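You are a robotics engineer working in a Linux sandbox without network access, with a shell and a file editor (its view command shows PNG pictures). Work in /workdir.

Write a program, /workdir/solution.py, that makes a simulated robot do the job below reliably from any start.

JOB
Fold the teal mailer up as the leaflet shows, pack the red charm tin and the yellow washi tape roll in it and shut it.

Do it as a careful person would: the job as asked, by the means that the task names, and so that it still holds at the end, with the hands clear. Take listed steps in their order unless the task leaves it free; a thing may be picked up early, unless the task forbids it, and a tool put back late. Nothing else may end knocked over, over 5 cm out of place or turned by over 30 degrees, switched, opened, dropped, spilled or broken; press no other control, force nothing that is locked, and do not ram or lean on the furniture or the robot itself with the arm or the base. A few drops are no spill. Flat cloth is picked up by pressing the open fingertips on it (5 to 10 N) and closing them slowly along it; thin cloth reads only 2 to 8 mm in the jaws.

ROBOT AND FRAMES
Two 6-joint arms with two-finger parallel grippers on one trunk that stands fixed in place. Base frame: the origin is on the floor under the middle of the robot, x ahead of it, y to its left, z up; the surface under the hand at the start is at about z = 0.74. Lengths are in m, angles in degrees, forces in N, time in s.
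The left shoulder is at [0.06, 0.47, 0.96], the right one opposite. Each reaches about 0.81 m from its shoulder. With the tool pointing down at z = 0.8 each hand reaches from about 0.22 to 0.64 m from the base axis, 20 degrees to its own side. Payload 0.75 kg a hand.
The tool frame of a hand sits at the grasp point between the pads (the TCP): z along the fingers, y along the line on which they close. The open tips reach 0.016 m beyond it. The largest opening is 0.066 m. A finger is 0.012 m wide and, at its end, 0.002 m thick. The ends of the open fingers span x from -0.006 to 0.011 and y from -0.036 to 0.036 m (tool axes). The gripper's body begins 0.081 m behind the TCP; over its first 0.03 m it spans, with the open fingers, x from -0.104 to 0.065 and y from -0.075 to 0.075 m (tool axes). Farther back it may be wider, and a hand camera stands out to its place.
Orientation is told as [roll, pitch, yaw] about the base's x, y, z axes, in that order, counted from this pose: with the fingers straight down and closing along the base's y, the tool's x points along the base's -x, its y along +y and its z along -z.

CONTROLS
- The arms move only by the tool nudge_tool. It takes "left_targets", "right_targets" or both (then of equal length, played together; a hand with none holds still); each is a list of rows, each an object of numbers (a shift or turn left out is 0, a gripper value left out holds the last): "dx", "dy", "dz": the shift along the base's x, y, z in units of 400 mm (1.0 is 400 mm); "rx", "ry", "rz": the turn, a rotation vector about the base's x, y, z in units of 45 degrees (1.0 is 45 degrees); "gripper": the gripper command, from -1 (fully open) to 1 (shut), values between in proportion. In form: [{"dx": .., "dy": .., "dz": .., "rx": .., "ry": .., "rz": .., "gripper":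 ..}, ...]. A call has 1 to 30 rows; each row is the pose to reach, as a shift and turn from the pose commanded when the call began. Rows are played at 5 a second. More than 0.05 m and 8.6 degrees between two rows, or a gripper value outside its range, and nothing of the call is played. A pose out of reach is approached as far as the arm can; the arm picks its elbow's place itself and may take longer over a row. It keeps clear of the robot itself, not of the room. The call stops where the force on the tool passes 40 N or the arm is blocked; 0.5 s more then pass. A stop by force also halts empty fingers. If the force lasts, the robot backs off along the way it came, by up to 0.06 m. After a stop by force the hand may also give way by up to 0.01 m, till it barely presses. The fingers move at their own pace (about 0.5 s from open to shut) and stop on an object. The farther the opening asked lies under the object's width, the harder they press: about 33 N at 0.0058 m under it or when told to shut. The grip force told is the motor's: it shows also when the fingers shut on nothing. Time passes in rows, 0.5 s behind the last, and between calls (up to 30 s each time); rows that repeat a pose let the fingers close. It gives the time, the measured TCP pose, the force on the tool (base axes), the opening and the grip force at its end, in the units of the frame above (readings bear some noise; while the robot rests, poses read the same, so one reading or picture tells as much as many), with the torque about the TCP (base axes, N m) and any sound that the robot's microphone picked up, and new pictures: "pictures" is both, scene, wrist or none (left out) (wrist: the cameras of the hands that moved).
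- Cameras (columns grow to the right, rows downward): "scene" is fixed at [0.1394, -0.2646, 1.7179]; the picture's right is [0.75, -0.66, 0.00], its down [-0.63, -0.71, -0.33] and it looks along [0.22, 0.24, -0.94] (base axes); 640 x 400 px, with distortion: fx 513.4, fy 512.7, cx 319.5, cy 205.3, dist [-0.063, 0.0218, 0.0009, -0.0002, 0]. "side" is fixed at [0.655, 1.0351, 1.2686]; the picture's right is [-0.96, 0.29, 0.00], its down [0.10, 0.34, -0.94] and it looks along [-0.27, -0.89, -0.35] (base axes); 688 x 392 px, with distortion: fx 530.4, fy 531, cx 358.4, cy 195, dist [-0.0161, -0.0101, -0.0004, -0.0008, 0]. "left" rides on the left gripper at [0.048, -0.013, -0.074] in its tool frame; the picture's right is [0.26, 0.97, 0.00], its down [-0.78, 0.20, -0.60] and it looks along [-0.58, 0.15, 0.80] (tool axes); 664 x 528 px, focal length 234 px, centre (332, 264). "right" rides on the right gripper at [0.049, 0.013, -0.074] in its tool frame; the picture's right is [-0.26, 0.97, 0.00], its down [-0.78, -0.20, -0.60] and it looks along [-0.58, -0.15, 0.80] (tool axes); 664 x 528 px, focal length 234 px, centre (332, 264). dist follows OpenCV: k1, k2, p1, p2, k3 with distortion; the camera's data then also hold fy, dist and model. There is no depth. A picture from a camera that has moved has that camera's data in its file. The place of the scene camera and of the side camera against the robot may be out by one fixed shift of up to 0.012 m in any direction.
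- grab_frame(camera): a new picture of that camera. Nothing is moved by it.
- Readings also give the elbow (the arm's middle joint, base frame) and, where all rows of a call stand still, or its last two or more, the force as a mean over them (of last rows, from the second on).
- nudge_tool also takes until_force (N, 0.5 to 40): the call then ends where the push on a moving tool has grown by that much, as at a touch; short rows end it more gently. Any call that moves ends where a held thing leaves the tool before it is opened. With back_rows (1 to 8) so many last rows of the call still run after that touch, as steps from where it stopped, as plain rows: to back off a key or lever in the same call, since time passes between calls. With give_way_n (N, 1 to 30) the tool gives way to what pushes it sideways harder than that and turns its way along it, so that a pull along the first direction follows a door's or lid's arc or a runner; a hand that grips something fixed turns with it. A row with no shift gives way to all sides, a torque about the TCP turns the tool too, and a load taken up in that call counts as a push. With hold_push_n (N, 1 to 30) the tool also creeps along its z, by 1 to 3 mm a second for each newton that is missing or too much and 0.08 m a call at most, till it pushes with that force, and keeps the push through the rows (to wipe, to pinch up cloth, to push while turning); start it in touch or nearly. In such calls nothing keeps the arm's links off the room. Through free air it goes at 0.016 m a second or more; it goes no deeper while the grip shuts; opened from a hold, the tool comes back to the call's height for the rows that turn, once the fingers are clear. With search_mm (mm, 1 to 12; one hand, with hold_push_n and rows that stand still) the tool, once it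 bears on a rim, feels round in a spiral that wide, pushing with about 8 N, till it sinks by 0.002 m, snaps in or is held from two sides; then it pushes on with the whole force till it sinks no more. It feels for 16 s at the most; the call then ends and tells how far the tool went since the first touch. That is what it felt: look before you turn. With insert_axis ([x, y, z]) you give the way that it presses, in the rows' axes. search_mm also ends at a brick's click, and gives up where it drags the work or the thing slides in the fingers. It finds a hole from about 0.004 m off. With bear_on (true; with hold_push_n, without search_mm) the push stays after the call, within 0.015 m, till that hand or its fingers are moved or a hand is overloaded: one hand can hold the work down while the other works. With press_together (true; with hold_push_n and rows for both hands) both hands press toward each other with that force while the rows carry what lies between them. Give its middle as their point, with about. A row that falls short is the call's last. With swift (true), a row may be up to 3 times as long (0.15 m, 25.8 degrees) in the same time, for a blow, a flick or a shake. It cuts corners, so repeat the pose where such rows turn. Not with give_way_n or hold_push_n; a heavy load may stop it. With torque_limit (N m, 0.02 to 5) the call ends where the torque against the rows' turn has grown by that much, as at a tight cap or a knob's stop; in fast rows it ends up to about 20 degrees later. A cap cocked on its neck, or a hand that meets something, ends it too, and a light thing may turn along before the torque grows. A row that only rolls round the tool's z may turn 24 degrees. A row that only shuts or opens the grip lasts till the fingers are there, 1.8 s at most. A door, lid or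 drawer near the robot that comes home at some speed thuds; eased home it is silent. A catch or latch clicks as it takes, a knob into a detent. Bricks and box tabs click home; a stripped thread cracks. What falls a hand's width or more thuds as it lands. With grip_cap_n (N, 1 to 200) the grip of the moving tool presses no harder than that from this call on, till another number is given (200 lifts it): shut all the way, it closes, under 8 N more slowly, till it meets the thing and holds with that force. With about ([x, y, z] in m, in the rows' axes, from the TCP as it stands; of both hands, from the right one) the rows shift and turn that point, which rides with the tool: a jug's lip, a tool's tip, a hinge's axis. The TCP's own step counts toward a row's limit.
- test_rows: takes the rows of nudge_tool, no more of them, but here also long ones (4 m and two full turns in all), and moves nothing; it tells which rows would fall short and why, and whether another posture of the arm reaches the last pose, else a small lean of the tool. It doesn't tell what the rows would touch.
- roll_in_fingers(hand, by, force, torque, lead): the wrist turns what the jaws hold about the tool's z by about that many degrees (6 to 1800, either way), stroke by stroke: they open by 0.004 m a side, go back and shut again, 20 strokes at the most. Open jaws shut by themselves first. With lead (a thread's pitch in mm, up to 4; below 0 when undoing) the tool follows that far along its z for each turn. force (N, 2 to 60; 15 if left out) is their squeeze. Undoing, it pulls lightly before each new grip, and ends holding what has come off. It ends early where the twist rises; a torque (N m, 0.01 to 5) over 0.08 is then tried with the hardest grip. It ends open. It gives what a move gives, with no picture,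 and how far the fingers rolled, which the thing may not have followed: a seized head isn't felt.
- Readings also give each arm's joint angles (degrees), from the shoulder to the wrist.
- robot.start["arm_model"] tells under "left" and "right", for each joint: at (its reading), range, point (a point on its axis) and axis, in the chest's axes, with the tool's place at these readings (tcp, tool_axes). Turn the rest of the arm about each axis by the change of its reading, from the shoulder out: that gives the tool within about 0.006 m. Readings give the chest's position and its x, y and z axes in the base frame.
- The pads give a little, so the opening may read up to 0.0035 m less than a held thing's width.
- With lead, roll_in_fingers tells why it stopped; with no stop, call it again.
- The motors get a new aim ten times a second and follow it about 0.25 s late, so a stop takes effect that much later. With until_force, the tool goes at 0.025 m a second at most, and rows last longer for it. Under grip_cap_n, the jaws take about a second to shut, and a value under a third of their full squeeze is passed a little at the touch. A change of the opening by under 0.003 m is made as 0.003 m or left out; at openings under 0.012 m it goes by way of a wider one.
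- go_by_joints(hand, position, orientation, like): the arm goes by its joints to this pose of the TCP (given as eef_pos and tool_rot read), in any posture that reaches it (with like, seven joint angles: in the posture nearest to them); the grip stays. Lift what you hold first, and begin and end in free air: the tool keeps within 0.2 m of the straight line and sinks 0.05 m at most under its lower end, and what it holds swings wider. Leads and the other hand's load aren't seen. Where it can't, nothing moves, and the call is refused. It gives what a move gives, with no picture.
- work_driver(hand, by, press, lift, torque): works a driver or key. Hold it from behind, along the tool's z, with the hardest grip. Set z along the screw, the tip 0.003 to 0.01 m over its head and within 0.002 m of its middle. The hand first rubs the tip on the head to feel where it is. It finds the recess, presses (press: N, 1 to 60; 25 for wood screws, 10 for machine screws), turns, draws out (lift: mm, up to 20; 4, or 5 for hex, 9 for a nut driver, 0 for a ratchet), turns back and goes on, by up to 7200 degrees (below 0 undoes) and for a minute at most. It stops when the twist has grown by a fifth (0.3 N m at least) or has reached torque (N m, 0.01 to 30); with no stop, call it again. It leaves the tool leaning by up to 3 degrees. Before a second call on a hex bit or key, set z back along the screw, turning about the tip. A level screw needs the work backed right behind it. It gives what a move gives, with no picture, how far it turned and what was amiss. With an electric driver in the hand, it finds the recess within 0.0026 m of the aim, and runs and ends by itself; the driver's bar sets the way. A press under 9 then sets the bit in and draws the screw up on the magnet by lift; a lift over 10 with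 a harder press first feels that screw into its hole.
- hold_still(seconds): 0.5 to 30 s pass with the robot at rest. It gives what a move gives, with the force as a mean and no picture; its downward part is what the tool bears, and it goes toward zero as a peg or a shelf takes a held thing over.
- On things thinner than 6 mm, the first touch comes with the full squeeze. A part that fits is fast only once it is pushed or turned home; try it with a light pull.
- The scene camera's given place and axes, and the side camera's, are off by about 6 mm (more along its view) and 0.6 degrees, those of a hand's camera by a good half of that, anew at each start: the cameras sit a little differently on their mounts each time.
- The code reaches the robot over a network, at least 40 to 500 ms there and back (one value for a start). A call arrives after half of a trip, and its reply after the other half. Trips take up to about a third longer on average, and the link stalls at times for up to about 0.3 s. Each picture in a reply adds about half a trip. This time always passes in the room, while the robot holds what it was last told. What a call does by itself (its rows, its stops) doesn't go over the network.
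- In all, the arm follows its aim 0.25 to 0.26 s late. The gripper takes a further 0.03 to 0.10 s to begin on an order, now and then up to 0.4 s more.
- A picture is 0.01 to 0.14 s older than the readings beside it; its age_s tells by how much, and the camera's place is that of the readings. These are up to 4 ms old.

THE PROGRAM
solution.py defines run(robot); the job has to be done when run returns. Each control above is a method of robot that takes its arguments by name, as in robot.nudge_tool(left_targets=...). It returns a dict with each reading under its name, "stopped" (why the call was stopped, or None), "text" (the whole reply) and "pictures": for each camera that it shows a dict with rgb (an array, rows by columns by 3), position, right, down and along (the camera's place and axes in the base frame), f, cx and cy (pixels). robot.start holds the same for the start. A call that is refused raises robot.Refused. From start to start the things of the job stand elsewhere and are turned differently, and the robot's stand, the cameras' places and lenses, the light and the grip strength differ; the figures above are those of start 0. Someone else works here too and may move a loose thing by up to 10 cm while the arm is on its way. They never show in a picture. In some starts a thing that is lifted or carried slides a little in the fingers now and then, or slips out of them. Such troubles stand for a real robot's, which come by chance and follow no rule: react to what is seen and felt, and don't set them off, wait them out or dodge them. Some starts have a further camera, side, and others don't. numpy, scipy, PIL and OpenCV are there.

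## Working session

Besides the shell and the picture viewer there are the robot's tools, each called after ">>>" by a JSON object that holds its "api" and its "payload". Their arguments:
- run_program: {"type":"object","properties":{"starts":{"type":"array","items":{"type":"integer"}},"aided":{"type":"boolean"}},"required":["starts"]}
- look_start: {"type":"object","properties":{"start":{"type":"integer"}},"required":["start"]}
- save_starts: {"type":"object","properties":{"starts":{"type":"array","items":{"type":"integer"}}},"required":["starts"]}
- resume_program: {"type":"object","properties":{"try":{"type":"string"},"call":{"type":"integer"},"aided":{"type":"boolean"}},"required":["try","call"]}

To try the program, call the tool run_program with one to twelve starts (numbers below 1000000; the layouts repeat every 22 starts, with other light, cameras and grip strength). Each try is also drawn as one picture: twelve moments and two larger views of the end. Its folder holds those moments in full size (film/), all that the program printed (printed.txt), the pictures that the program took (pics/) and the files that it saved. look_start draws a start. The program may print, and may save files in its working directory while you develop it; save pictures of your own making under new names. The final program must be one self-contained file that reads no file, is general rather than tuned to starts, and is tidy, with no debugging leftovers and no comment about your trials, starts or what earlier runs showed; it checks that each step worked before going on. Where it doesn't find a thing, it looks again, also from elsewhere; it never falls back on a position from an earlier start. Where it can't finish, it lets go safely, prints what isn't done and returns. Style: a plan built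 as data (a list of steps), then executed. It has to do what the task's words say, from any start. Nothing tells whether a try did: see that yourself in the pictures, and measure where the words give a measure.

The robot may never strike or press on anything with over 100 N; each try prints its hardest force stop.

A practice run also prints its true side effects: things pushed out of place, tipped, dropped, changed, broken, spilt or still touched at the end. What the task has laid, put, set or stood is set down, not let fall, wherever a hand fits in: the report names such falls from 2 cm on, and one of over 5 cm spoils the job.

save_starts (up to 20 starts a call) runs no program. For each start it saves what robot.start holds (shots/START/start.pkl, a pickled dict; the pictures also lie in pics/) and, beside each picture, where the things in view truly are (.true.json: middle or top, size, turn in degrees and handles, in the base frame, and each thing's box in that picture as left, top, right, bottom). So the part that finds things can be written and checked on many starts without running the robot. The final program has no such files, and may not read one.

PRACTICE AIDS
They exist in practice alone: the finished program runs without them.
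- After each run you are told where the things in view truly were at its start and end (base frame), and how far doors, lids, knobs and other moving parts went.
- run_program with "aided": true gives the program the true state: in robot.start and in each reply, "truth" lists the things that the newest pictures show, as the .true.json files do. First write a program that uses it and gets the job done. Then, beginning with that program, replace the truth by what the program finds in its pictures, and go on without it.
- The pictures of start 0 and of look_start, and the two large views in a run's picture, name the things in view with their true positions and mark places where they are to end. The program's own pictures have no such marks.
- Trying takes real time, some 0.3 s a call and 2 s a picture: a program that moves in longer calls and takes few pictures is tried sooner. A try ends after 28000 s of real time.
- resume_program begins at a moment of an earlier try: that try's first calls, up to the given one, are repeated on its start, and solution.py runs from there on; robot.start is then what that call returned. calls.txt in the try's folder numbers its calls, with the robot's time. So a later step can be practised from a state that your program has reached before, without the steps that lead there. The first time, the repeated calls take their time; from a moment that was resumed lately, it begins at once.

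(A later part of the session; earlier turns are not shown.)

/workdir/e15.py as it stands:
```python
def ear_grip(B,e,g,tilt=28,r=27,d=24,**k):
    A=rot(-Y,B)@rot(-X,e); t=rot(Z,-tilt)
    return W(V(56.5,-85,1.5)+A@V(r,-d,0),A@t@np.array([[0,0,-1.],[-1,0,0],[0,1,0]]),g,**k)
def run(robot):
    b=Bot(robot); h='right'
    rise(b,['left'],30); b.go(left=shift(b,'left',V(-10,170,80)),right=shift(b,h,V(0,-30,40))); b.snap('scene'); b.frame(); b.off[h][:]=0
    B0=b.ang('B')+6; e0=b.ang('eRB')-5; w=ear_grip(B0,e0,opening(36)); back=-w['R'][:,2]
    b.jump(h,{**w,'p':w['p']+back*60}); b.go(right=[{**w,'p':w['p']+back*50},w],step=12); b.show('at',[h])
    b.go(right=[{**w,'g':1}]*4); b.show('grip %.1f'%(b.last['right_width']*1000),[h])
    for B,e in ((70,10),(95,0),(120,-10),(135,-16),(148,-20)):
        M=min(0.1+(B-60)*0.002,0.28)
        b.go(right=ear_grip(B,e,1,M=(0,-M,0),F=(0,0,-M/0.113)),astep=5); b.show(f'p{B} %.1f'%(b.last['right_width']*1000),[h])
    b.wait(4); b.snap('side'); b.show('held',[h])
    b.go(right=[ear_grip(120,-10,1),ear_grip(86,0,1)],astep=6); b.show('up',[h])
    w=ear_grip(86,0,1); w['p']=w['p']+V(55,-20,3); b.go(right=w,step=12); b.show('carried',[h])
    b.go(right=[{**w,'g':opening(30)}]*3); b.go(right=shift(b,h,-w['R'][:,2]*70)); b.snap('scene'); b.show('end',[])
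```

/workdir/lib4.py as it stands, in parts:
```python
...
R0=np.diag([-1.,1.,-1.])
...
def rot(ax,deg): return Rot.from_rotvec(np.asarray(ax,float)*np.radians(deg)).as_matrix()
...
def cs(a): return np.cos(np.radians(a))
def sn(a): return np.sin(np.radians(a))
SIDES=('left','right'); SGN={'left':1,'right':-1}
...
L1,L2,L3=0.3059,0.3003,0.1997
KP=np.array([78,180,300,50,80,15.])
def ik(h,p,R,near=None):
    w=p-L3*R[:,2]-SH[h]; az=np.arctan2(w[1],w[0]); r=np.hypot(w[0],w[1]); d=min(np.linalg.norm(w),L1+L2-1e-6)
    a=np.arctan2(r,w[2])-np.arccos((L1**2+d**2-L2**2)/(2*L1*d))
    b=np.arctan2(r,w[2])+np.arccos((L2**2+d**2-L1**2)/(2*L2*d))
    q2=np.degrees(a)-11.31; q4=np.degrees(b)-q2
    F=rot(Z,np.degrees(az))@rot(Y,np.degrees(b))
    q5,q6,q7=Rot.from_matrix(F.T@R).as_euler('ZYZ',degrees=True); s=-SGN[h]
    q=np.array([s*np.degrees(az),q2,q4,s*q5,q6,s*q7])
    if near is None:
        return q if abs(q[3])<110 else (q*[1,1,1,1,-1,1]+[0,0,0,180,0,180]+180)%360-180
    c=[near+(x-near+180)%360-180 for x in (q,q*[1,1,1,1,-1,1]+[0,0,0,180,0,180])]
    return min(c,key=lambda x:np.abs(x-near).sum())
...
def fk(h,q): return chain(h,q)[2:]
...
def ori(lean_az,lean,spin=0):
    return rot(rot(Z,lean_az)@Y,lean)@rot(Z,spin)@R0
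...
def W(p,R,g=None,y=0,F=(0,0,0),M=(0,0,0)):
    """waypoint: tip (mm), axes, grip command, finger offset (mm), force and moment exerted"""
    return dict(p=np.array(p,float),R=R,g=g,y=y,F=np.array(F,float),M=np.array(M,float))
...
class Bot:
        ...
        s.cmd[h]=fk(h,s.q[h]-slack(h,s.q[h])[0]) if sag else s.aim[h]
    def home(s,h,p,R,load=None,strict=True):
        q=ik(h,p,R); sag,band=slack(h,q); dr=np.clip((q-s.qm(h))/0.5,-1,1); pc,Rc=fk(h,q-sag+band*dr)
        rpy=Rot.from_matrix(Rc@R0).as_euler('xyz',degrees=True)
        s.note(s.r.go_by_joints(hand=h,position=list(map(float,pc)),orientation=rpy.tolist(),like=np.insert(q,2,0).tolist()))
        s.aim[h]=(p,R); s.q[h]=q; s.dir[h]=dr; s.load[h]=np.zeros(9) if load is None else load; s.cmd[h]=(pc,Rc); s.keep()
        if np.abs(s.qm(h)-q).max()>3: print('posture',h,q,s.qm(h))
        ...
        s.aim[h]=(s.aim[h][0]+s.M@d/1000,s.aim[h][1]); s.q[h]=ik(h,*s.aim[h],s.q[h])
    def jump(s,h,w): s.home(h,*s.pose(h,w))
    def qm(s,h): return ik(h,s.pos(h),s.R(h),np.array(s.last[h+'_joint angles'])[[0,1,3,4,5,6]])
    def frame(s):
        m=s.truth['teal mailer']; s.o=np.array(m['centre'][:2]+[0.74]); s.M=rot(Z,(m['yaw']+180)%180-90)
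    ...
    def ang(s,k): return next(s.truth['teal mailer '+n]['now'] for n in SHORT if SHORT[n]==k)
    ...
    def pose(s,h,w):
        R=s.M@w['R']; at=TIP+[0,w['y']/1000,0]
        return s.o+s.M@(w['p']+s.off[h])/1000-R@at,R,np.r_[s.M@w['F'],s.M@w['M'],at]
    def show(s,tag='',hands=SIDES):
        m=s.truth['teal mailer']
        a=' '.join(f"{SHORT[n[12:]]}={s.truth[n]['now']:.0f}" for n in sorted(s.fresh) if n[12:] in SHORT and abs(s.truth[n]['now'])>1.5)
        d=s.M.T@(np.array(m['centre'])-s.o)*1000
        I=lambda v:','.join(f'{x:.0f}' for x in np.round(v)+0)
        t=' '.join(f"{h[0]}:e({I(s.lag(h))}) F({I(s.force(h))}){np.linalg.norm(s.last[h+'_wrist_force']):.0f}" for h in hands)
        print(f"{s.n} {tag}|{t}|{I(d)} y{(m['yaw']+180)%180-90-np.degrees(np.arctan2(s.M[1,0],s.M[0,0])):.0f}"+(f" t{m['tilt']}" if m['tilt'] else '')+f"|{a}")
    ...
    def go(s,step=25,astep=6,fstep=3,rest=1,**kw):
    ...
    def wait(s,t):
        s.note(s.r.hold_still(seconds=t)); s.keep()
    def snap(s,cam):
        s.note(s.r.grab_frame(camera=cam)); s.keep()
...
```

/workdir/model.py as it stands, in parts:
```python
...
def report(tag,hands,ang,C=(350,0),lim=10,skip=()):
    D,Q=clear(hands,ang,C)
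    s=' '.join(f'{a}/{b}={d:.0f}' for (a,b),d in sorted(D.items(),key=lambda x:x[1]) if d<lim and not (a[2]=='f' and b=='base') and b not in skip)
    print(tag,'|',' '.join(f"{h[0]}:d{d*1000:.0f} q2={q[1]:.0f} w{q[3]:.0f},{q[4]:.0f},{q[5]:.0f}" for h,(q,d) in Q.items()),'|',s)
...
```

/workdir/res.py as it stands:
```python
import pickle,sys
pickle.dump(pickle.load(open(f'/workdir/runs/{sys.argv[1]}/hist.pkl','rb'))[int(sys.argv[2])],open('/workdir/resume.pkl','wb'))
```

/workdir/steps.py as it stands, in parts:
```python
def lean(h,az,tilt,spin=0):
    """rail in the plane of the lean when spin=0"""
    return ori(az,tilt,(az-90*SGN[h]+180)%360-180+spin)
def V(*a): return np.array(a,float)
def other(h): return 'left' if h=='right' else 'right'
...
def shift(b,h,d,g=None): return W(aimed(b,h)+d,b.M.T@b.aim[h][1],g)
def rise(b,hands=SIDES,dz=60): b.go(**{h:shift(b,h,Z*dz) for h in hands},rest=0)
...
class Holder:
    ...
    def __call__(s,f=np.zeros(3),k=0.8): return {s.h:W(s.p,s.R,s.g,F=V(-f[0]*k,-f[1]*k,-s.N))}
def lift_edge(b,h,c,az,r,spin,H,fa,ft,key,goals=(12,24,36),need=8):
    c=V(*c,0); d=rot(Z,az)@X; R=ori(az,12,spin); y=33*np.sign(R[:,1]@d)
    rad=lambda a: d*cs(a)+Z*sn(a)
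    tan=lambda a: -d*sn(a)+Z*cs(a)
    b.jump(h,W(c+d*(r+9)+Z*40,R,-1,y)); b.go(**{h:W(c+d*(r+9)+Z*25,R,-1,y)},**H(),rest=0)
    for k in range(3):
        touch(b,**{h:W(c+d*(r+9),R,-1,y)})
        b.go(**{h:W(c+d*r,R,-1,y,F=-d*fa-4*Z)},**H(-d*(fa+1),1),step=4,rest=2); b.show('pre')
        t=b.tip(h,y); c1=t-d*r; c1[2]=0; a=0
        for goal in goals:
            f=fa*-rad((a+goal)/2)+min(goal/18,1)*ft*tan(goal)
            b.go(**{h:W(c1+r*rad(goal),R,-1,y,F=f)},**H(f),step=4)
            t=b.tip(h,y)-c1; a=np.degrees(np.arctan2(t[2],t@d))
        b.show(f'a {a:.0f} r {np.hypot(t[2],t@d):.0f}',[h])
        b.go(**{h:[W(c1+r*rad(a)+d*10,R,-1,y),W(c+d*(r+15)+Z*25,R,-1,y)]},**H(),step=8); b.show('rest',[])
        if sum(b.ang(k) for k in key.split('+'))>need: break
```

```bash
cd /workdir; cat > p1.py <<'E'
from model import *
exec(open('steps.py').read()); exec(open('e15.py').read())
for tilt in (38,):
  for B,e in ((50,17),(70,10),(95,0),(110,-5),(125,-12),(135,-18),(148,-25)): report(f'{tilt} {B}',dict(right=ear_grip(B,e,0.9 if B>50 else 0,tilt,30,26)),dict(B=B-5,eRB=e),(338,22,0),lim=9,skip=('B','eRB'))
E
python3 p1.py
```

```text
38 50 | r:d501 q2=49 w51,64,-57 | r.f-/wR=3
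38 70 | r:d455 q2=40 w55,47,-79 | r.f-/wR=1
38 95 | r:d404 q2=34 w71,28,-116 | r.f-/wR=-2
38 110 | r:d375 q2=31 w100,18,-154 | r.f-/wR=0 r.f+/wR=8
38 125 | r:d355 q2=31 w-36,-17,-29 | r.f-/wR=4 r.f+/wR=5
38 135 | r:d346 q2=31 w-12,-19,-61 | r.f+/wR=2 r.f-/wR=6
38 148 | r:d336 q2=33 w11,-27,-92 | r.f+/wR=-2 r.f-/wR=8 r.block/T=9
```

```bash
cd /workdir; python3 - <<'E'
s=open('lib4.py').read()
s=s.replace("""    if near is None:
        return q if abs(q[3])<110 else (q*[1,1,1,1,-1,1]+[0,0,0,180,0,180]+180)%360-180
""","""    if near is None:
        return (q*[1,1,1,1,-1,1]+[0,0,0,180,0,180]+180)%360-180 if flip or abs(q[3])>125 else q
""").replace("def ik(h,p,R,near=None):","def ik(h,p,R,near=None,flip=False):")
s=s.replace("def home(s,h,p,R,load=None,strict=True):\n        q=ik(h,p,R);","def home(s,h,p,R,load=None,flip=False):\n        q=ik(h,p,R,flip=flip);")
s=s.replace("    def jump(s,h,w): s.home(h,*s.pose(h,w))","""    def jump(s,h,w,flip=False):
        p,R,ld=s.pose(h,w); q=ik(h,p,R,flip=flip)
        if np.abs(q-s.q[h])[[3,5]].max()>100:
            wrist=np.array([0.34,SGN[h]*0.3,1.12]); high=ik(h,wrist+L3*R0[:,2],R0)
            for t in (s.q[h],q):
                k=np.r_[high[:3],t[3],np.clip(t[4],-25,25),t[5]]; s.home(h,*fk(h,k),flip=k[4]<0)
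        s.home(h,p,R,ld,flip)""")
s=s.replace("if flip or abs(q[3])>125 else q","if flip or (flip is None and abs(q[3])>125) else q").replace("flip=False","flip=None")
open('lib4.py','w').write(s)
s=open('e15.py').read()
s=s.replace("tilt=28,r=27,d=24","tilt=38,r=30,d=26").replace("b.jump(h,{**w,'p':w['p']+back*60})","b.jump(h,{**w,'p':w['p']+back*70},True)").replace("(135,-16),(148,-20)","(135,-18),(148,-25)")
open('e15.py','w').write(s)
E
cat lib4.py steps.py e15.py > solution.py; python3 -c "
import pickle;s=pickle.load(open('shots/0/start.pkl','rb'));print([j['range'] for j in s['arm_model']['right']['joints']] if 'joints' in s['arm_model']['right'] else s['arm_model']['right'].keys())"
```

```text
dict_keys(['at', 'range', 'point', 'axis', 'slides', 'tcp', 'tool_axes'])
```

>>> {"api": "resume_program", "payload": {"try": "023_start19", "call": 35, "aided": true}}

```text
start 19: the program ran to its end; ended at 93 s after 20 calls; force stops 0; side effects: none; picture: runs/024_start19/film.png
truly, at the start (base frame, m): teal mailer middle [0.351, 0.036, 0.741], turned -95.0 degrees; red charm tin middle [0.399, -0.3, 0.749], turned -104.0 degrees; teal mailer inside top [0.355, 0.035, 0.743], turned -95.0 degrees; yellow washi tape roll middle [0.412, 0.369, 0.748], turned -105.0 degrees; teal mailer left wall top middle [0.363, 0.186, 0.741], turned to 0.0 degrees (shut 90.0, open 0.0); teal mailer left inner wall middle [0.366, 0.218, 0.741], turned to 0.0 degrees (shut 90.0, open 0.0); teal mailer left outer wall middle [0.361, 0.153, 0.741], turned to -0.0 degrees (shut 90.0, open 0.0); teal mailer left back ear middle [0.444, 0.138, 0.741], turned to 0.0 degrees (shut 90.0, open 0.0); teal mailer left front ear middle [0.275, 0.152, 0.741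], turned to -0.0 degrees (shut 90.0, open 0.0); teal mailer left lid wing middle [0.53, 0.12, 0.741], turned to 0.0 degrees (shut 90.0, open 0.0); teal mailer back wall middle [0.437, 0.029, 0.741], turned to -0.0 degrees (shut 90.0, open 0.0); teal mailer front wall middle [0.265, 0.043, 0.741], turned to 0.0 degrees (shut 90.0, open 0.0); teal mailer right wall top middle [0.338, -0.115, 0.741], turned to 0.0 degrees (shut 90.0, open 0.0); teal mailer right inner wall middle [0.336, -0.147, 0.741], turned to 0.0 degrees (shut 90.0, open 0.0); teal mailer right outer wall middle [0.341, -0.082, 0.741], turned to -0.0 degrees (shut 90.0, open 0.0); teal mailer right front ear middle [0.257, -0.067, 0.741], turned to -0.0 degrees (shut 90.0, open 0.0)
truly, at the end (base frame, m): teal mailer middle [0.386, 0.012, 0.741], turned -93.0 degrees; red charm tin middle [0.399, -0.3, 0.749], turned -104.0 degrees; teal mailer inside top [0.39, 0.012, 0.743], turned -93.0 degrees; yellow washi tape roll middle [0.412, 0.369, 0.748], turned -105.0 degrees; teal mailer right lid wing middle [0.459, -0.09, 0.854], turned to 1.2 degrees (shut 90.0, open 0.0); teal mailer right back ear middle [0.444, -0.1, 0.769], turned to -2.8 degrees (shut 90.0, open 0.0); teal mailer right inner wall middle [0.378, -0.17, 0.743], turned to 0.6 degrees (shut 90.0, open 0.0); teal mailer right wall top middle [0.379, -0.138, 0.742], turned to 0.8 degrees (shut 90.0, open 0.0); teal mailer right outer wall middle [0.381, -0.105, 0.742], turned to 0.6 degrees (shut 90.0, open 0.0); teal mailer left front ear middle [0.306, 0.126, 0.743], turned to 0.9 degrees (shut 90.0, open 0.0); teal mailer left inner wall middle [0.394, 0.195, 0.742], turned to -0.1 degrees (shut 90.0, open 0.0); teal mailer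 left wall top middle [0.393, 0.163, 0.742], turned to -0.4 degrees (shut 90.0, open 0.0); teal mailer left outer wall middle [0.391, 0.13, 0.742], turned to 0.6 degrees (shut 90.0, open 0.0); teal mailer lid middle [0.464, 0.009, 0.853], turned to 0.0 degrees (shut 90.0, open 0.0); teal mailer left lid wing middle [0.469, 0.107, 0.854], turned to 0.0 degrees (shut 90.0, open 0.0); teal mailer back wall middle [0.448, 0.01, 0.771], turned to 79.0 degrees (shut 90.0, open 0.0)
truly, parts that move: teal mailer left wall top turns from 90 (shut) to 0 (open) degrees: 0 at the start, -0.4 to 0 on the way, -0.4 at the end; teal mailer left inner wall turns from 90 (shut) to 0 (open) degrees: 0 at the start, -0.1 to 0.3 on the way, -0.1 at the end; teal mailer left outer wall turns from 90 (shut) to 0 (open) degrees: -0 at the start, -0.1 to 0.6 on the way, 0.6 at the end; teal mailer left back ear turns from 90 (shut) to 0 (open) degrees: 0 at the start, -16 to 0.1 on the way, -3.3 at the end; teal mailer left front ear turns from 90 (shut) to 0 (open) degrees: -0 at the start, -0 to 1.1 on the way, 0.9 at the end; teal mailer left lid wing turns from 90 (shut) to 0 (open) degrees: 0 at the start, 0 to 0 on the way, 0 at the end; teal mailer back wall turns from 90 (shut) to 0 (open) degrees: -0 at the start, -0 to 143.6 on the way, 79 at the end; teal mailer front wall turns from 90 (shut) to 0 (open) degrees: 0 at the start, 0 to 0.2 on the way, 0.2 at the end
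42 at|r:e(0,0,0) F(0,0,-1)5|0,0,1 y0|B=44 eRB=22
43 grip 2.0|r:e(-1,1,-1) F(0,0,-1)7|-5,3,4 y0 t1|B=47 eRB=15
44 p70 2.0|r:e(0,-1,-2) F(0,1,-4)12|-7,2,5 y0 t2|B=68 eRB=9
45 p95 2.0|r:e(1,-1,-1) F(0,0,-3)11|-10,3,5 y1 t2|B=92
46 p120 2.0|r:e(-1,0,-2) F(-5,-7,9)9|-14,4,4 y3 t2|B=117 eRB=-9
47 p135 2.0|r:e(-2,0,-2) F(1,0,0)5|-13,3,3 y3 t2|B=133 eRB=-17
48 p148 2.5|r:e(1,0,0) F(5,7,-8)6|-12,3,3 y3 t2|B=141 eLB=-7 eRB=-23
50 held|r:e(0,0,-1) F(7,8,-11)6|-14,2,4 y3 t2|B=144 eLB=-16 eRB=-23
51 up|r:e(0,-1,0) F(-1,-1,2)8|-18,-3,15 y7 t5|B=84 eLB=-3 eRB=6 oR=2
52 carried|r:e(0,-1,0) F(-1,0,0)10|51,-11,15 y-3 t5|B=82 eRB=-4
55 end||50,-13,1 y-3|B=79 eRB=-3
```

```bash
cd /workdir
python3 - <<'E'
s=open('steps.py').read()
s=s.replace("def lift_edge(b,h,c,az,r,spin,H,fa,ft,key,goals=(12,24,36),need=8):\n    c=V(*c,0); d=rot(Z,az)@X; R=ori(az,12,spin);","def lift_edge(b,h,c,az,r,R,H,fa,ft,key,goals=(12,24,36),need=8):\n    c=V(*c,0); d=rot(Z,az)@X;")
s+='''def push_over(b,h,c,az,r,R,H,ft,top,key,rr=42):
    c=V(*c,1.5); d=rot(Z,az)@X; y=33*np.sign(R[:,1]@d)
    rad=lambda a: d*cs(a)+Z*sn(a)
    tan=lambda a: -d*sn(a)+Z*cs(a)
    b.go(**{h:[W(c+d*(r+12)+Z*20,R,-1,y),W(c+d*(r+10)+Z*4,R,-1,y),W(c+d*(r-5)+Z*4,R,-1,y,F=-d*2),W(c+rr*rad(25),R,-1,y,F=-d*ft*0.6)]},**H(-d*ft*0.6),step=6); b.show('under',[h])
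    for a in (50,75,100,125,top):
        f=tan(a)*ft*(0.3+0.7*a/150)
        b.go(**{h:W(c+rr*rad(a-3),R,-1,y,F=f)},**H(f),step=8); b.show(f'push {a}')
    b.wait(4); b.snap('side'); b.show('held',[h])
    b.go(**{h:[W(c+rr*rad(a),R,-1,y) for a in (125,100,75)]},**H(),step=10); b.show('back',[])
'''
open('steps.py','w').write(s)
E
cat > e16.py <<'E'
def front_wall(b):
    h='right'; b.frame()
    H=Holder(b,'left',(8,70,3),lean('left',90,48),up=70)
    lift_edge(b,h,(-56.5,50),180,58.5,rot(X,18)@ori(180,12,90),H,9,3.5,'F')
    push_over(b,h,(-56.5,25),180,58.5,rot(X,15)@ori(180,22,90),H,6,152,'F')
    rise(b,[h],60); b.go(left=shift(b,'left',V(0,80,70)),right=shift(b,h,V(30,-200,30))); b.snap('scene'); b.show('end',[])
def run(robot):
    b=Bot(robot); rise(b,['right'],40); front_wall(b)
E
cat > p1.py <<'E'
from model import *
exec(open('steps.py').read())
C=(386,12,-3); H=W((8,70,3),lean('left',90,48),1); c=V(-56.5,25,0); rad=lambda a:-X*cs(a)+Z*sn(a)
R=rot(X,18)@ori(180,12,90); print(R[:,1])
report('l',dict(left=H,right=W((-115,50,0),R,-1,33)),dict(B=80),C,lim=12,skip=('F',))
R=rot(X,15)@ori(180,22,90)
for a in (25,90,152): report(a,dict(left=H,right=W(c+42*rad(a-3),R,-1,33)),dict(B=80,F=a),C,lim=12,skip=('F',))
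E
python3 p1.py; cat lib4.py steps.py e16.py > solution.py; python3 res.py 024_start19 55; tail -3 runs/024_start19/calls.txt
```

```text
[-1.   0.1 -0.2]
l | l:d423 q2=43 w85,40,-42 r:d513 q2=48 w-9,36,-11 | l.f+/oL=4 l.rail/iL=5 l.rail/table=10 l.block/wL=10
25 | l:d423 q2=43 w85,40,-42 r:d495 q2=44 w-28,37,5 | l.f+/oL=4 l.rail/iL=5 l.rail/table=10 l.block/wL=10
90 | l:d423 q2=43 w85,40,-42 r:d509 q2=43 w-23,40,-4 | l.f+/oL=4 l.rail/iL=5 l.rail/table=10 l.cam/eLF=10 l.block/wL=10
152 | l:d423 q2=43 w85,40,-42 r:d523 q2=48 w-21,39,-9 | l.f+/eLF=3 l.f-/eLF=4 l.f+/oL=4 l.rail/iL=5 l.rail/table=10 l.block/wL=10
53 91.2 s nudge_tool
54 92.6 s nudge_tool
55 92.7 s grab_frame
```

```bash
cd /workdir; sed -i "s/lean('left',90,48),up=70/lean('left',90,44),up=70/" e16.py; cat lib4.py steps.py e16.py > solution.py
```

```text
(no output)
```

>>> {"api": "resume_program", "payload": {"try": "024_start19", "call": 55, "aided": true}}

```text
start 19: the program ran to its end; ended at 142 s after 29 calls; force stops 0; side effects: none; picture: runs/025_start19/film.png
truly, at the start (base frame, m): teal mailer middle [0.351, 0.036, 0.741], turned -95.0 degrees; red charm tin middle [0.399, -0.3, 0.749], turned -104.0 degrees; teal mailer inside top [0.355, 0.035, 0.743], turned -95.0 degrees; yellow washi tape roll middle [0.412, 0.369, 0.748], turned -105.0 degrees; teal mailer left wall top middle [0.363, 0.186, 0.741], turned to 0.0 degrees (shut 90.0, open 0.0); teal mailer left inner wall middle [0.366, 0.218, 0.741], turned to 0.0 degrees (shut 90.0, open 0.0); teal mailer left outer wall middle [0.361, 0.153, 0.741], turned to -0.0 degrees (shut 90.0, open 0.0); teal mailer left back ear middle [0.444, 0.138, 0.741], turned to 0.0 degrees (shut 90.0, open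 0.0); teal mailer left front ear middle [0.275, 0.152, 0.741], turned to -0.0 degrees (shut 90.0, open 0.0); teal mailer left lid wing middle [0.53, 0.12, 0.741], turned to 0.0 degrees (shut 90.0, open 0.0); teal mailer back wall middle [0.437, 0.029, 0.741], turned to -0.0 degrees (shut 90.0, open 0.0); teal mailer front wall middle [0.265, 0.043, 0.741], turned to 0.0 degrees (shut 90.0, open 0.0); teal mailer right wall top middle [0.338, -0.115, 0.741], turned to 0.0 degrees (shut 90.0, open 0.0); teal mailer right inner wall middle [0.336, -0.147, 0.741], turned to 0.0 degrees (shut 90.0, open 0.0); teal mailer right outer wall middle [0.341, -0.082, 0.741], turned to -0.0 degrees (shut 90.0, open 0.0); teal mailer right front ear middle [0.257, -0.067, 0.741], turned to -0.0 degrees (shut 90.0, open 0.0)
truly, at the end (base frame, m): teal mailer middle [0.379, 0.027, 0.742], turned -94.0 degrees; red charm tin middle [0.399, -0.3, 0.749], turned -104.0 degrees; teal mailer inside top [0.383, 0.027, 0.743], turned -94.0 degrees; yellow washi tape roll middle [0.412, 0.369, 0.748], turned -105.0 degrees; teal mailer left back ear middle [0.45, 0.133, 0.769], turned to -1.3 degrees (shut 90.0, open 0.0); teal mailer left wall top middle [0.389, 0.178, 0.742], turned to 0.1 degrees (shut 90.0, open 0.0); teal mailer left outer wall middle [0.387, 0.145, 0.742], turned to 0.0 degrees (shut 90.0, open 0.0); teal mailer left lid wing middle [0.471, 0.12, 0.853], turned to 0.0 degrees (shut 90.0, open 0.0); teal mailer left inner wall middle [0.391, 0.21, 0.742], turned to 0.3 degrees (shut 90.0, open 0.0); teal mailer left front ear middle [0.322, 0.14, 0.769], turned to -13.0 degrees (shut 90.0, open 0.0); teal mailer right lid wing middle [0.458, -0.077, 0.853], turned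 to 1.2 degrees (shut 90.0, open 0.0); teal mailer right inner wall middle [0.367, -0.155, 0.742], turned to 0.5 degrees (shut 90.0, open 0.0); teal mailer back wall middle [0.443, 0.023, 0.77], turned to 75.4 degrees (shut 90.0, open 0.0); teal mailer lid middle [0.464, 0.022, 0.852], turned to -0.2 degrees (shut 90.0, open 0.0); teal mailer right wall top middle [0.369, -0.123, 0.742], turned to 0.6 degrees (shut 90.0, open 0.0); teal mailer right front ear middle [0.308, -0.078, 0.769], turned to -13.0 degrees (shut 90.0, open 0.0)
truly, parts that move: teal mailer left wall top turns from 90 (shut) to 0 (open) degrees: 0 at the start, -0.1 to 0.1 on the way, 0.1 at the end; teal mailer left inner wall turns from 90 (shut) to 0 (open) degrees: 0 at the start, 0 to 0.3 on the way, 0.3 at the end; teal mailer left outer wall turns from 90 (shut) to 0 (open) degrees: -0 at the start, -0 to 0.5 on the way, 0 at the end; teal mailer left back ear turns from 90 (shut) to 0 (open) degrees: 0 at the start, -14.9 to 0.1 on the way, -1.3 at the end; teal mailer left front ear turns from 90 (shut) to 0 (open) degrees: -0 at the start, -30.9 to 0.8 on the way, -13 at the end; teal mailer left lid wing turns from 90 (shut) to 0 (open) degrees: 0 at the start, 0 to 0 on the way, 0 at the end; teal mailer back wall turns from 90 (shut) to 0 (open) degrees: -0 at the start, -0 to 143.3 on the way, 75.4 at the end; teal mailer front wall turns from 90 (shut) to 0 (open) degrees: 0 at the start, 0 to 147.8 on the way, 84.9 at the end
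68 pre|l:e(-1,-1,-1) F(-7,-3,-15)24 r:e(0,-1,0) F(10,2,-5)18|-2,-1,1 y-1|B=77 eRB=-3
71 a 35 r 59|r:e(0,0,0) F(8,-4,5)10|-2,-1,1 y-1|B=77 F=36 eRB=-3
72 rest||-2,-1,1 y-1|B=77 F=13 eRB=-3
73 under|r:e(-10,3,-2) F(8,5,-5)8|-2,-1,1 y-1|B=77 F=27
74 push 50|l:e(-1,-1,-1) F(-1,0,-8)18 r:e(-10,3,0) F(6,3,-2)9|-2,-1,1 y-1|B=77 F=45 eRB=-3
75 push 75|l:e(-1,-1,-1) F(-3,1,-8)17 r:e(-3,3,3) F(5,0,-1)6|-1,-1,1 y-1|B=77 F=70 eRB=-3
76 push 100|l:e(-1,-2,-1) F(-5,3,-8)19 r:e(0,2,2) F(4,-2,-1)12|-1,-1,1 y-1|B=77 F=96
77 push 125|l:e(-1,-2,-1) F(-5,3,-8)17 r:e(1,0,0) F(3,-1,-2)11|-1,-1,1 y-1|B=77 F=123 eRB=-3
78 push 152|l:e(-1,-1,-1) F(-2,1,-8)17 r:e(-1,0,3) F(7,7,-15)24|-1,-1,1 y-1|B=77 F=144 eLF=-18 eRB=-3 eRF=-18
80 held|r:e(0,0,1) F(5,4,-13)18|-1,-1,1 y-1|B=77 F=148 eLF=-31 eRB=-3 eRF=-31
81 back||-1,-1,1 y-1|B=77 F=85 eLF=-13 eRB=-3 eRF=-13
84 end||-8,15,2 y-2|B=75 eLF=-13 eRF=-13
```

```bash
cd /workdir
python3 - <<'E'
s=open('steps.py').read()
s=s.replace("def lift_edge(","""    def release(s):
        s.b.go(**{s.h:[W(s.p,s.R,s.g,F=-3*Z),W(s.p+Z*12,s.R,s.g)]},step=8,rest=0)
def lift_edge(""")
open('steps.py','w').write(s)
E
cat > e17.py <<'E'
def ear_point(h,su,wall,e,rho=38,**k):
    sv=SGN[h]; p=V(56.5,85,1.5)+rot(-Y,wall)@V(25,rho*cs(e),rho*sn(e))
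    R=lean(h,sv*(90+25*np.clip(e,0,140)/140),45) if su>0 else lean(h,sv*97,49)
    return W(p*[su,sv,1],R,1,**k)
def ear(b,h,su,H):
    sv=SGN[h]; key='e'+h[0].upper()+'FB'[su>0]; wall=b.ang('FB'[su>0])
    w=ear_point(h,su,wall,-38,44)
    b.jump(h,{**w,'p':w['p']+V(0,sv*45,30),'g':None}); b.go(**{h:[{**w,'p':w['p']+V(0,sv*30,10)},w]},**H(),step=12,rest=0)
    ws=[]
    for e in (0,30,60,85,110,134):
        f=V(-su*cs(e),-sv*sn(e),0)*(0.5+1.7*e/134); ws.append(ear_point(h,su,min(wall+e/10,88),e,F=f))
    b.go(**{h:ws[:4]},**H(ws[3]['F']),step=9); b.show('mid',[h])
    b.go(**{h:ws[4:]},**H(f),step=9); b.show('in',[h]); b.wait(3.5); b.show('held',[])
    w=ear_point(h,su,85,60)
    b.go(**{h:[ear_point(h,su,85,100),w,{**w,'p':w['p']+V(0,sv*35,20)}]},**H(),step=12); b.show(key,[])
def ears(b,h):
    o=other(h); so=SGN[o]; b.snap('scene'); b.frame()
    H=Holder(b,o,(-10,so*15,3),lean(o,so*100,24,180),up=90)
    for su in (1,-1): ear(b,h,su,H)
    return H
def run(robot):
    b=Bot(robot)
    H=ears(b,'right'); H.release(); rise(b,['left'],90); b.go(left=shift(b,'left',V(0,160,0)))
    H=ears(b,'left'); b.snap('scene'); b.snap('side'); b.show('end',[])
E
cat > p1.py <<'E'
from model import *
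exec(open('steps.py').read()); exec(open('e17.py').read())
C=(379,27,-4)
for h in SIDES:
  o=other(h); so=SGN[o]; H=W((-10,so*15,3),lean(o,so*100,24,180),1); K=h[0].upper()
  report('H',{o:H},dict(B=77,F=85,eRB=85,eRF=85,eLF=85,eLB=85),C,lim=12)
  for su in (1,-1):
    k='e'+K+'FB'[su>0]
    for e in (-38,60,134): report(f'{k} {e}',{h:ear_point(h,su,80,e)},{'B':80,'F':85,k:max(e+8,0),**({'e'+K+'B':85} if su<0 else {})},C,lim=8,skip=(k,))
E
python3 p1.py; cat lib4.py steps.py e17.py > solution.py; python3 res.py 025_start19 84
```

```text
H | r:d490 q2=45 w17,30,-125 | r.f+/F=4 r.cam/eRB=8 r.rail/eRF=12
eLB -38 | l:d463 q2=45 w64,48,-28 | l.rail/wL=-1
eLB 60 | l:d390 q2=35 w85,35,-38 | 
eLB 134 | l:d393 q2=35 w105,23,-39 | 
eLF -38 | l:d291 q2=30 w112,41,-70 | 
eLF 60 | l:d343 q2=32 w98,39,-55 | 
eLF 134 | l:d361 q2=34 w102,36,-52 | 
H | l:d453 q2=40 w29,29,-149 | l.f-/F=4 l.cam/eLB=8 l.rail/eLF=12
eRB -38 | r:d449 q2=43 w74,38,-26 | r.rail/wR=-1
eRB 60 | r:d390 q2=35 w100,25,-38 | 
eRB 134 | r:d412 q2=37 w123,13,-44 | 
eRF -38 | r:d307 q2=31 w-43,-34,107 | 
eRF 60 | r:d349 q2=32 w119,31,-59 | 
eRF 134 | r:d380 q2=35 w119,26,-53 | 
```

```bash
cd /workdir; sed -i 's/abs(q\[3\])>125/abs(q[3])>150/' lib4.py; sed -i 's|R=lean(h,sv\*(90+25\*np.clip(e,0,140)/140),45)|R=lean(h,sv*(90+20*np.clip(e,0,140)/140),49)|' e17.py; cat lib4.py steps.py e17.py > solution.py
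```

```text
(no output)
```

>>> {"api": "resume_program", "payload": {"try": "025_start19", "call": 84, "aided": true}}

```text
start 19: the program ran to its end; ended at 228 s after 43 calls; force stops 0; side effects: swap box is still touched; picture: runs/026_start19/film.png
truly, at the start (base frame, m): teal mailer middle [0.351, 0.036, 0.741], turned -95.0 degrees; red charm tin middle [0.399, -0.3, 0.749], turned -104.0 degrees; teal mailer inside top [0.355, 0.035, 0.743], turned -95.0 degrees; yellow washi tape roll middle [0.412, 0.369, 0.748], turned -105.0 degrees; teal mailer left wall top middle [0.363, 0.186, 0.741], turned to 0.0 degrees (shut 90.0, open 0.0); teal mailer left inner wall middle [0.366, 0.218, 0.741], turned to 0.0 degrees (shut 90.0, open 0.0); teal mailer left outer wall middle [0.361, 0.153, 0.741], turned to -0.0 degrees (shut 90.0, open 0.0); teal mailer left back ear middle [0.444, 0.138, 0.741], turned to 0.0 degrees (shut 90.0, open 0.0); teal mailer left front ear middle [0.275, 0.152, 0.741], turned to -0.0 degrees (shut 90.0, open 0.0); teal mailer left lid wing middle [0.53, 0.12, 0.741], turned to 0.0 degrees (shut 90.0, open 0.0); teal mailer back wall middle [0.437, 0.029, 0.741], turned to -0.0 degrees (shut 90.0, open 0.0); teal mailer front wall middle [0.265, 0.043, 0.741], turned to 0.0 degrees (shut 90.0, open 0.0); teal mailer right wall top middle [0.338, -0.115, 0.741], turned to 0.0 degrees (shut 90.0, open 0.0); teal mailer right inner wall middle [0.336, -0.147, 0.741], turned to 0.0 degrees (shut 90.0, open 0.0); teal mailer right outer wall middle [0.341, -0.082, 0.741], turned to -0.0 degrees (shut 90.0, open 0.0); teal mailer right front ear middle [0.257, -0.067, 0.741], turned to -0.0 degrees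 (shut 90.0, open 0.0)
truly, at the end (base frame, m): teal mailer middle [0.381, 0.026, 0.741], turned -94.0 degrees; red charm tin middle [0.399, -0.3, 0.749], turned -104.0 degrees; teal mailer inside top [0.385, 0.026, 0.743], turned -94.0 degrees; yellow washi tape roll middle [0.412, 0.369, 0.748], turned -105.0 degrees; teal mailer front wall middle [0.317, 0.031, 0.77], turned to 74.6 degrees (shut 90.0, open 0.0); teal mailer left wall top middle [0.392, 0.177, 0.742], turned to 0.1 degrees (shut 90.0, open 0.0); teal mailer left front ear middle [0.347, 0.117, 0.775], turned to 82.0 degrees (shut 90.0, open 0.0); teal mailer right front ear middle [0.335, -0.058, 0.775], turned to 84.8 degrees (shut 90.0, open 0.0); teal mailer left outer wall middle [0.389, 0.144, 0.742], turned to 0.0 degrees (shut 90.0, open 0.0); teal mailer left inner wall middle [0.394, 0.209, 0.742], turned to 0.3 degrees (shut 90.0, open 0.0); teal mailer back wall middle [0.442, 0.022, 0.771], turned to 81.4 degrees (shut 90.0, open 0.0); teal mailer left back ear middle [0.433, 0.127, 0.772], turned to 40.1 degrees (shut 90.0, open 0.0); teal mailer right back ear middle [0.412, -0.068, 0.773], turned to 73.4 degrees (shut 90.0, open 0.0); teal mailer right outer wall middle [0.373, -0.092, 0.741], turned to 0.0 degrees (shut 90.0, open 0.0); teal mailer left lid wing middle [0.461, 0.119, 0.855], turned to -0.2 degrees (shut 90.0, open 0.0); teal mailer right wall top middle [0.37, -0.124, 0.742], turned to 0.6 degrees (shut 90.0, open 0.0)
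truly, parts that move: teal mailer left wall top turns from 90 (shut) to 0 (open) degrees: 0 at the start, 0 to 0.1 on the way, 0.1 at the end; teal mailer left inner wall turns from 90 (shut) to 0 (open) degrees: 0 at the start, 0 to 0.3 on the way, 0.3 at the end; teal mailer left outer wall turns from 90 (shut) to 0 (open) degrees: -0 at the start, -0 to 0.5 on the way, 0 at the end; teal mailer left back ear turns from 90 (shut) to 0 (open) degrees: 0 at the start, -1.3 to 77.8 on the way, 40.1 at the end; teal mailer left front ear turns from 90 (shut) to 0 (open) degrees: -0 at the start, -30.9 to 142.4 on the way, 82 at the end; teal mailer left lid wing turns from 90 (shut) to 0 (open) degrees: 0 at the start, -0.2 to 0.6 on the way, -0.2 at the end; teal mailer back wall turns from 90 (shut) to 0 (open) degrees: -0 at the start, -0 to 91.2 on the way, 81.4 at the end; teal mailer front wall turns from 90 (shut) to 0 (open) degrees: 0 at the start, 0 to 147.8 on the way, 74.6 at the end
93 mid|r:e(-2,2,1) F(0,1,2)3|1,-1,1 y0|B=82 F=85 eLF=-13 eRB=89 eRF=-13
94 in|r:e(2,1,2) F(-9,-13,8)7|1,-1,1 y0|B=73 F=85 eLF=-13 eRB=128 eRF=-13
95 held||1,-1,1 y0|B=73 F=85 eLF=-13 eRB=129 eRF=-13
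96 eRB||1,-1,1 y0|B=73 F=85 eLF=-13 eRB=74 eRF=-13
99 mid|r:e(0,1,1) F(0,2,-3)9|1,-1,1 y0|B=73 F=88 eLF=-13 eRB=74 eRF=85
100 in|r:e(-4,3,2) F(-1,0,-1)7|1,-1,1 y0|B=73 F=73 eLF=-13 eRB=74 eRF=147
101 held||1,-1,1 y0|B=73 F=73 eLF=-13 eRB=74 eRF=148
102 eRF||1,-1,1 y0|B=73 F=73 eLF=-13 eRB=74 eRF=85
116 mid|l:e(8,8,2) F(1,-7,-6)8|1,0,1 y0|B=91 F=73 eLB=78 eLF=-13 eRB=74 eRF=85
117 in|l:e(33,33,4) F(4,-19,-18)17|1,0,1 y0|B=81 F=73 eLB=48 eRB=74 eRF=85
118 held||1,0,1 y0|B=81 F=73 eLB=48 eRB=74 eRF=85
119 eLB||1,0,1 y0|B=82 F=73 eLB=40 eLF=-13 eRB=74 eRF=85
122 mid|l:e(0,-1,2) F(-2,0,-2)8|1,0,1 y0|B=81 F=84 eLB=40 eLF=94 eRB=73 eRF=85
123 in|l:e(-3,-4,1) F(-5,4,2)6|1,0,1 y0|B=81 F=75 eLB=40 eLF=142 eRB=73 eRF=85
124 held||1,0,1 y0|B=81 F=75 eLB=40 eLF=142 eRB=73 eRF=85
125 eLF||1,0,1 y0|B=81 F=75 eLB=40 eLF=82 eRB=73 eRF=85
127 end||1,0,1 y0|B=81 F=75 eLB=40 eLF=82 eRB=73 eRF=85
```

```bash
cd /workdir; ls
```

```text
an1.py
an2.py
an3.py
e1.py
e10.py
e11.py
e12.py
e13.py
e14.py
e15.py
e16.py
e17.py
e2.py
e3.py
e4.py
e5.py
e6.py
e7.py
e8.py
e9.py
geo.py
hand.py
kin.py
kinlib.py
lib0.py
lib1.py
lib2.py
lib3.py
lib4.py
model.py
mont.py
ov.py
p1.py
pics
res.py
resume.pkl
runs
shots
solution.py
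start0
steps.py
util.py
v
```

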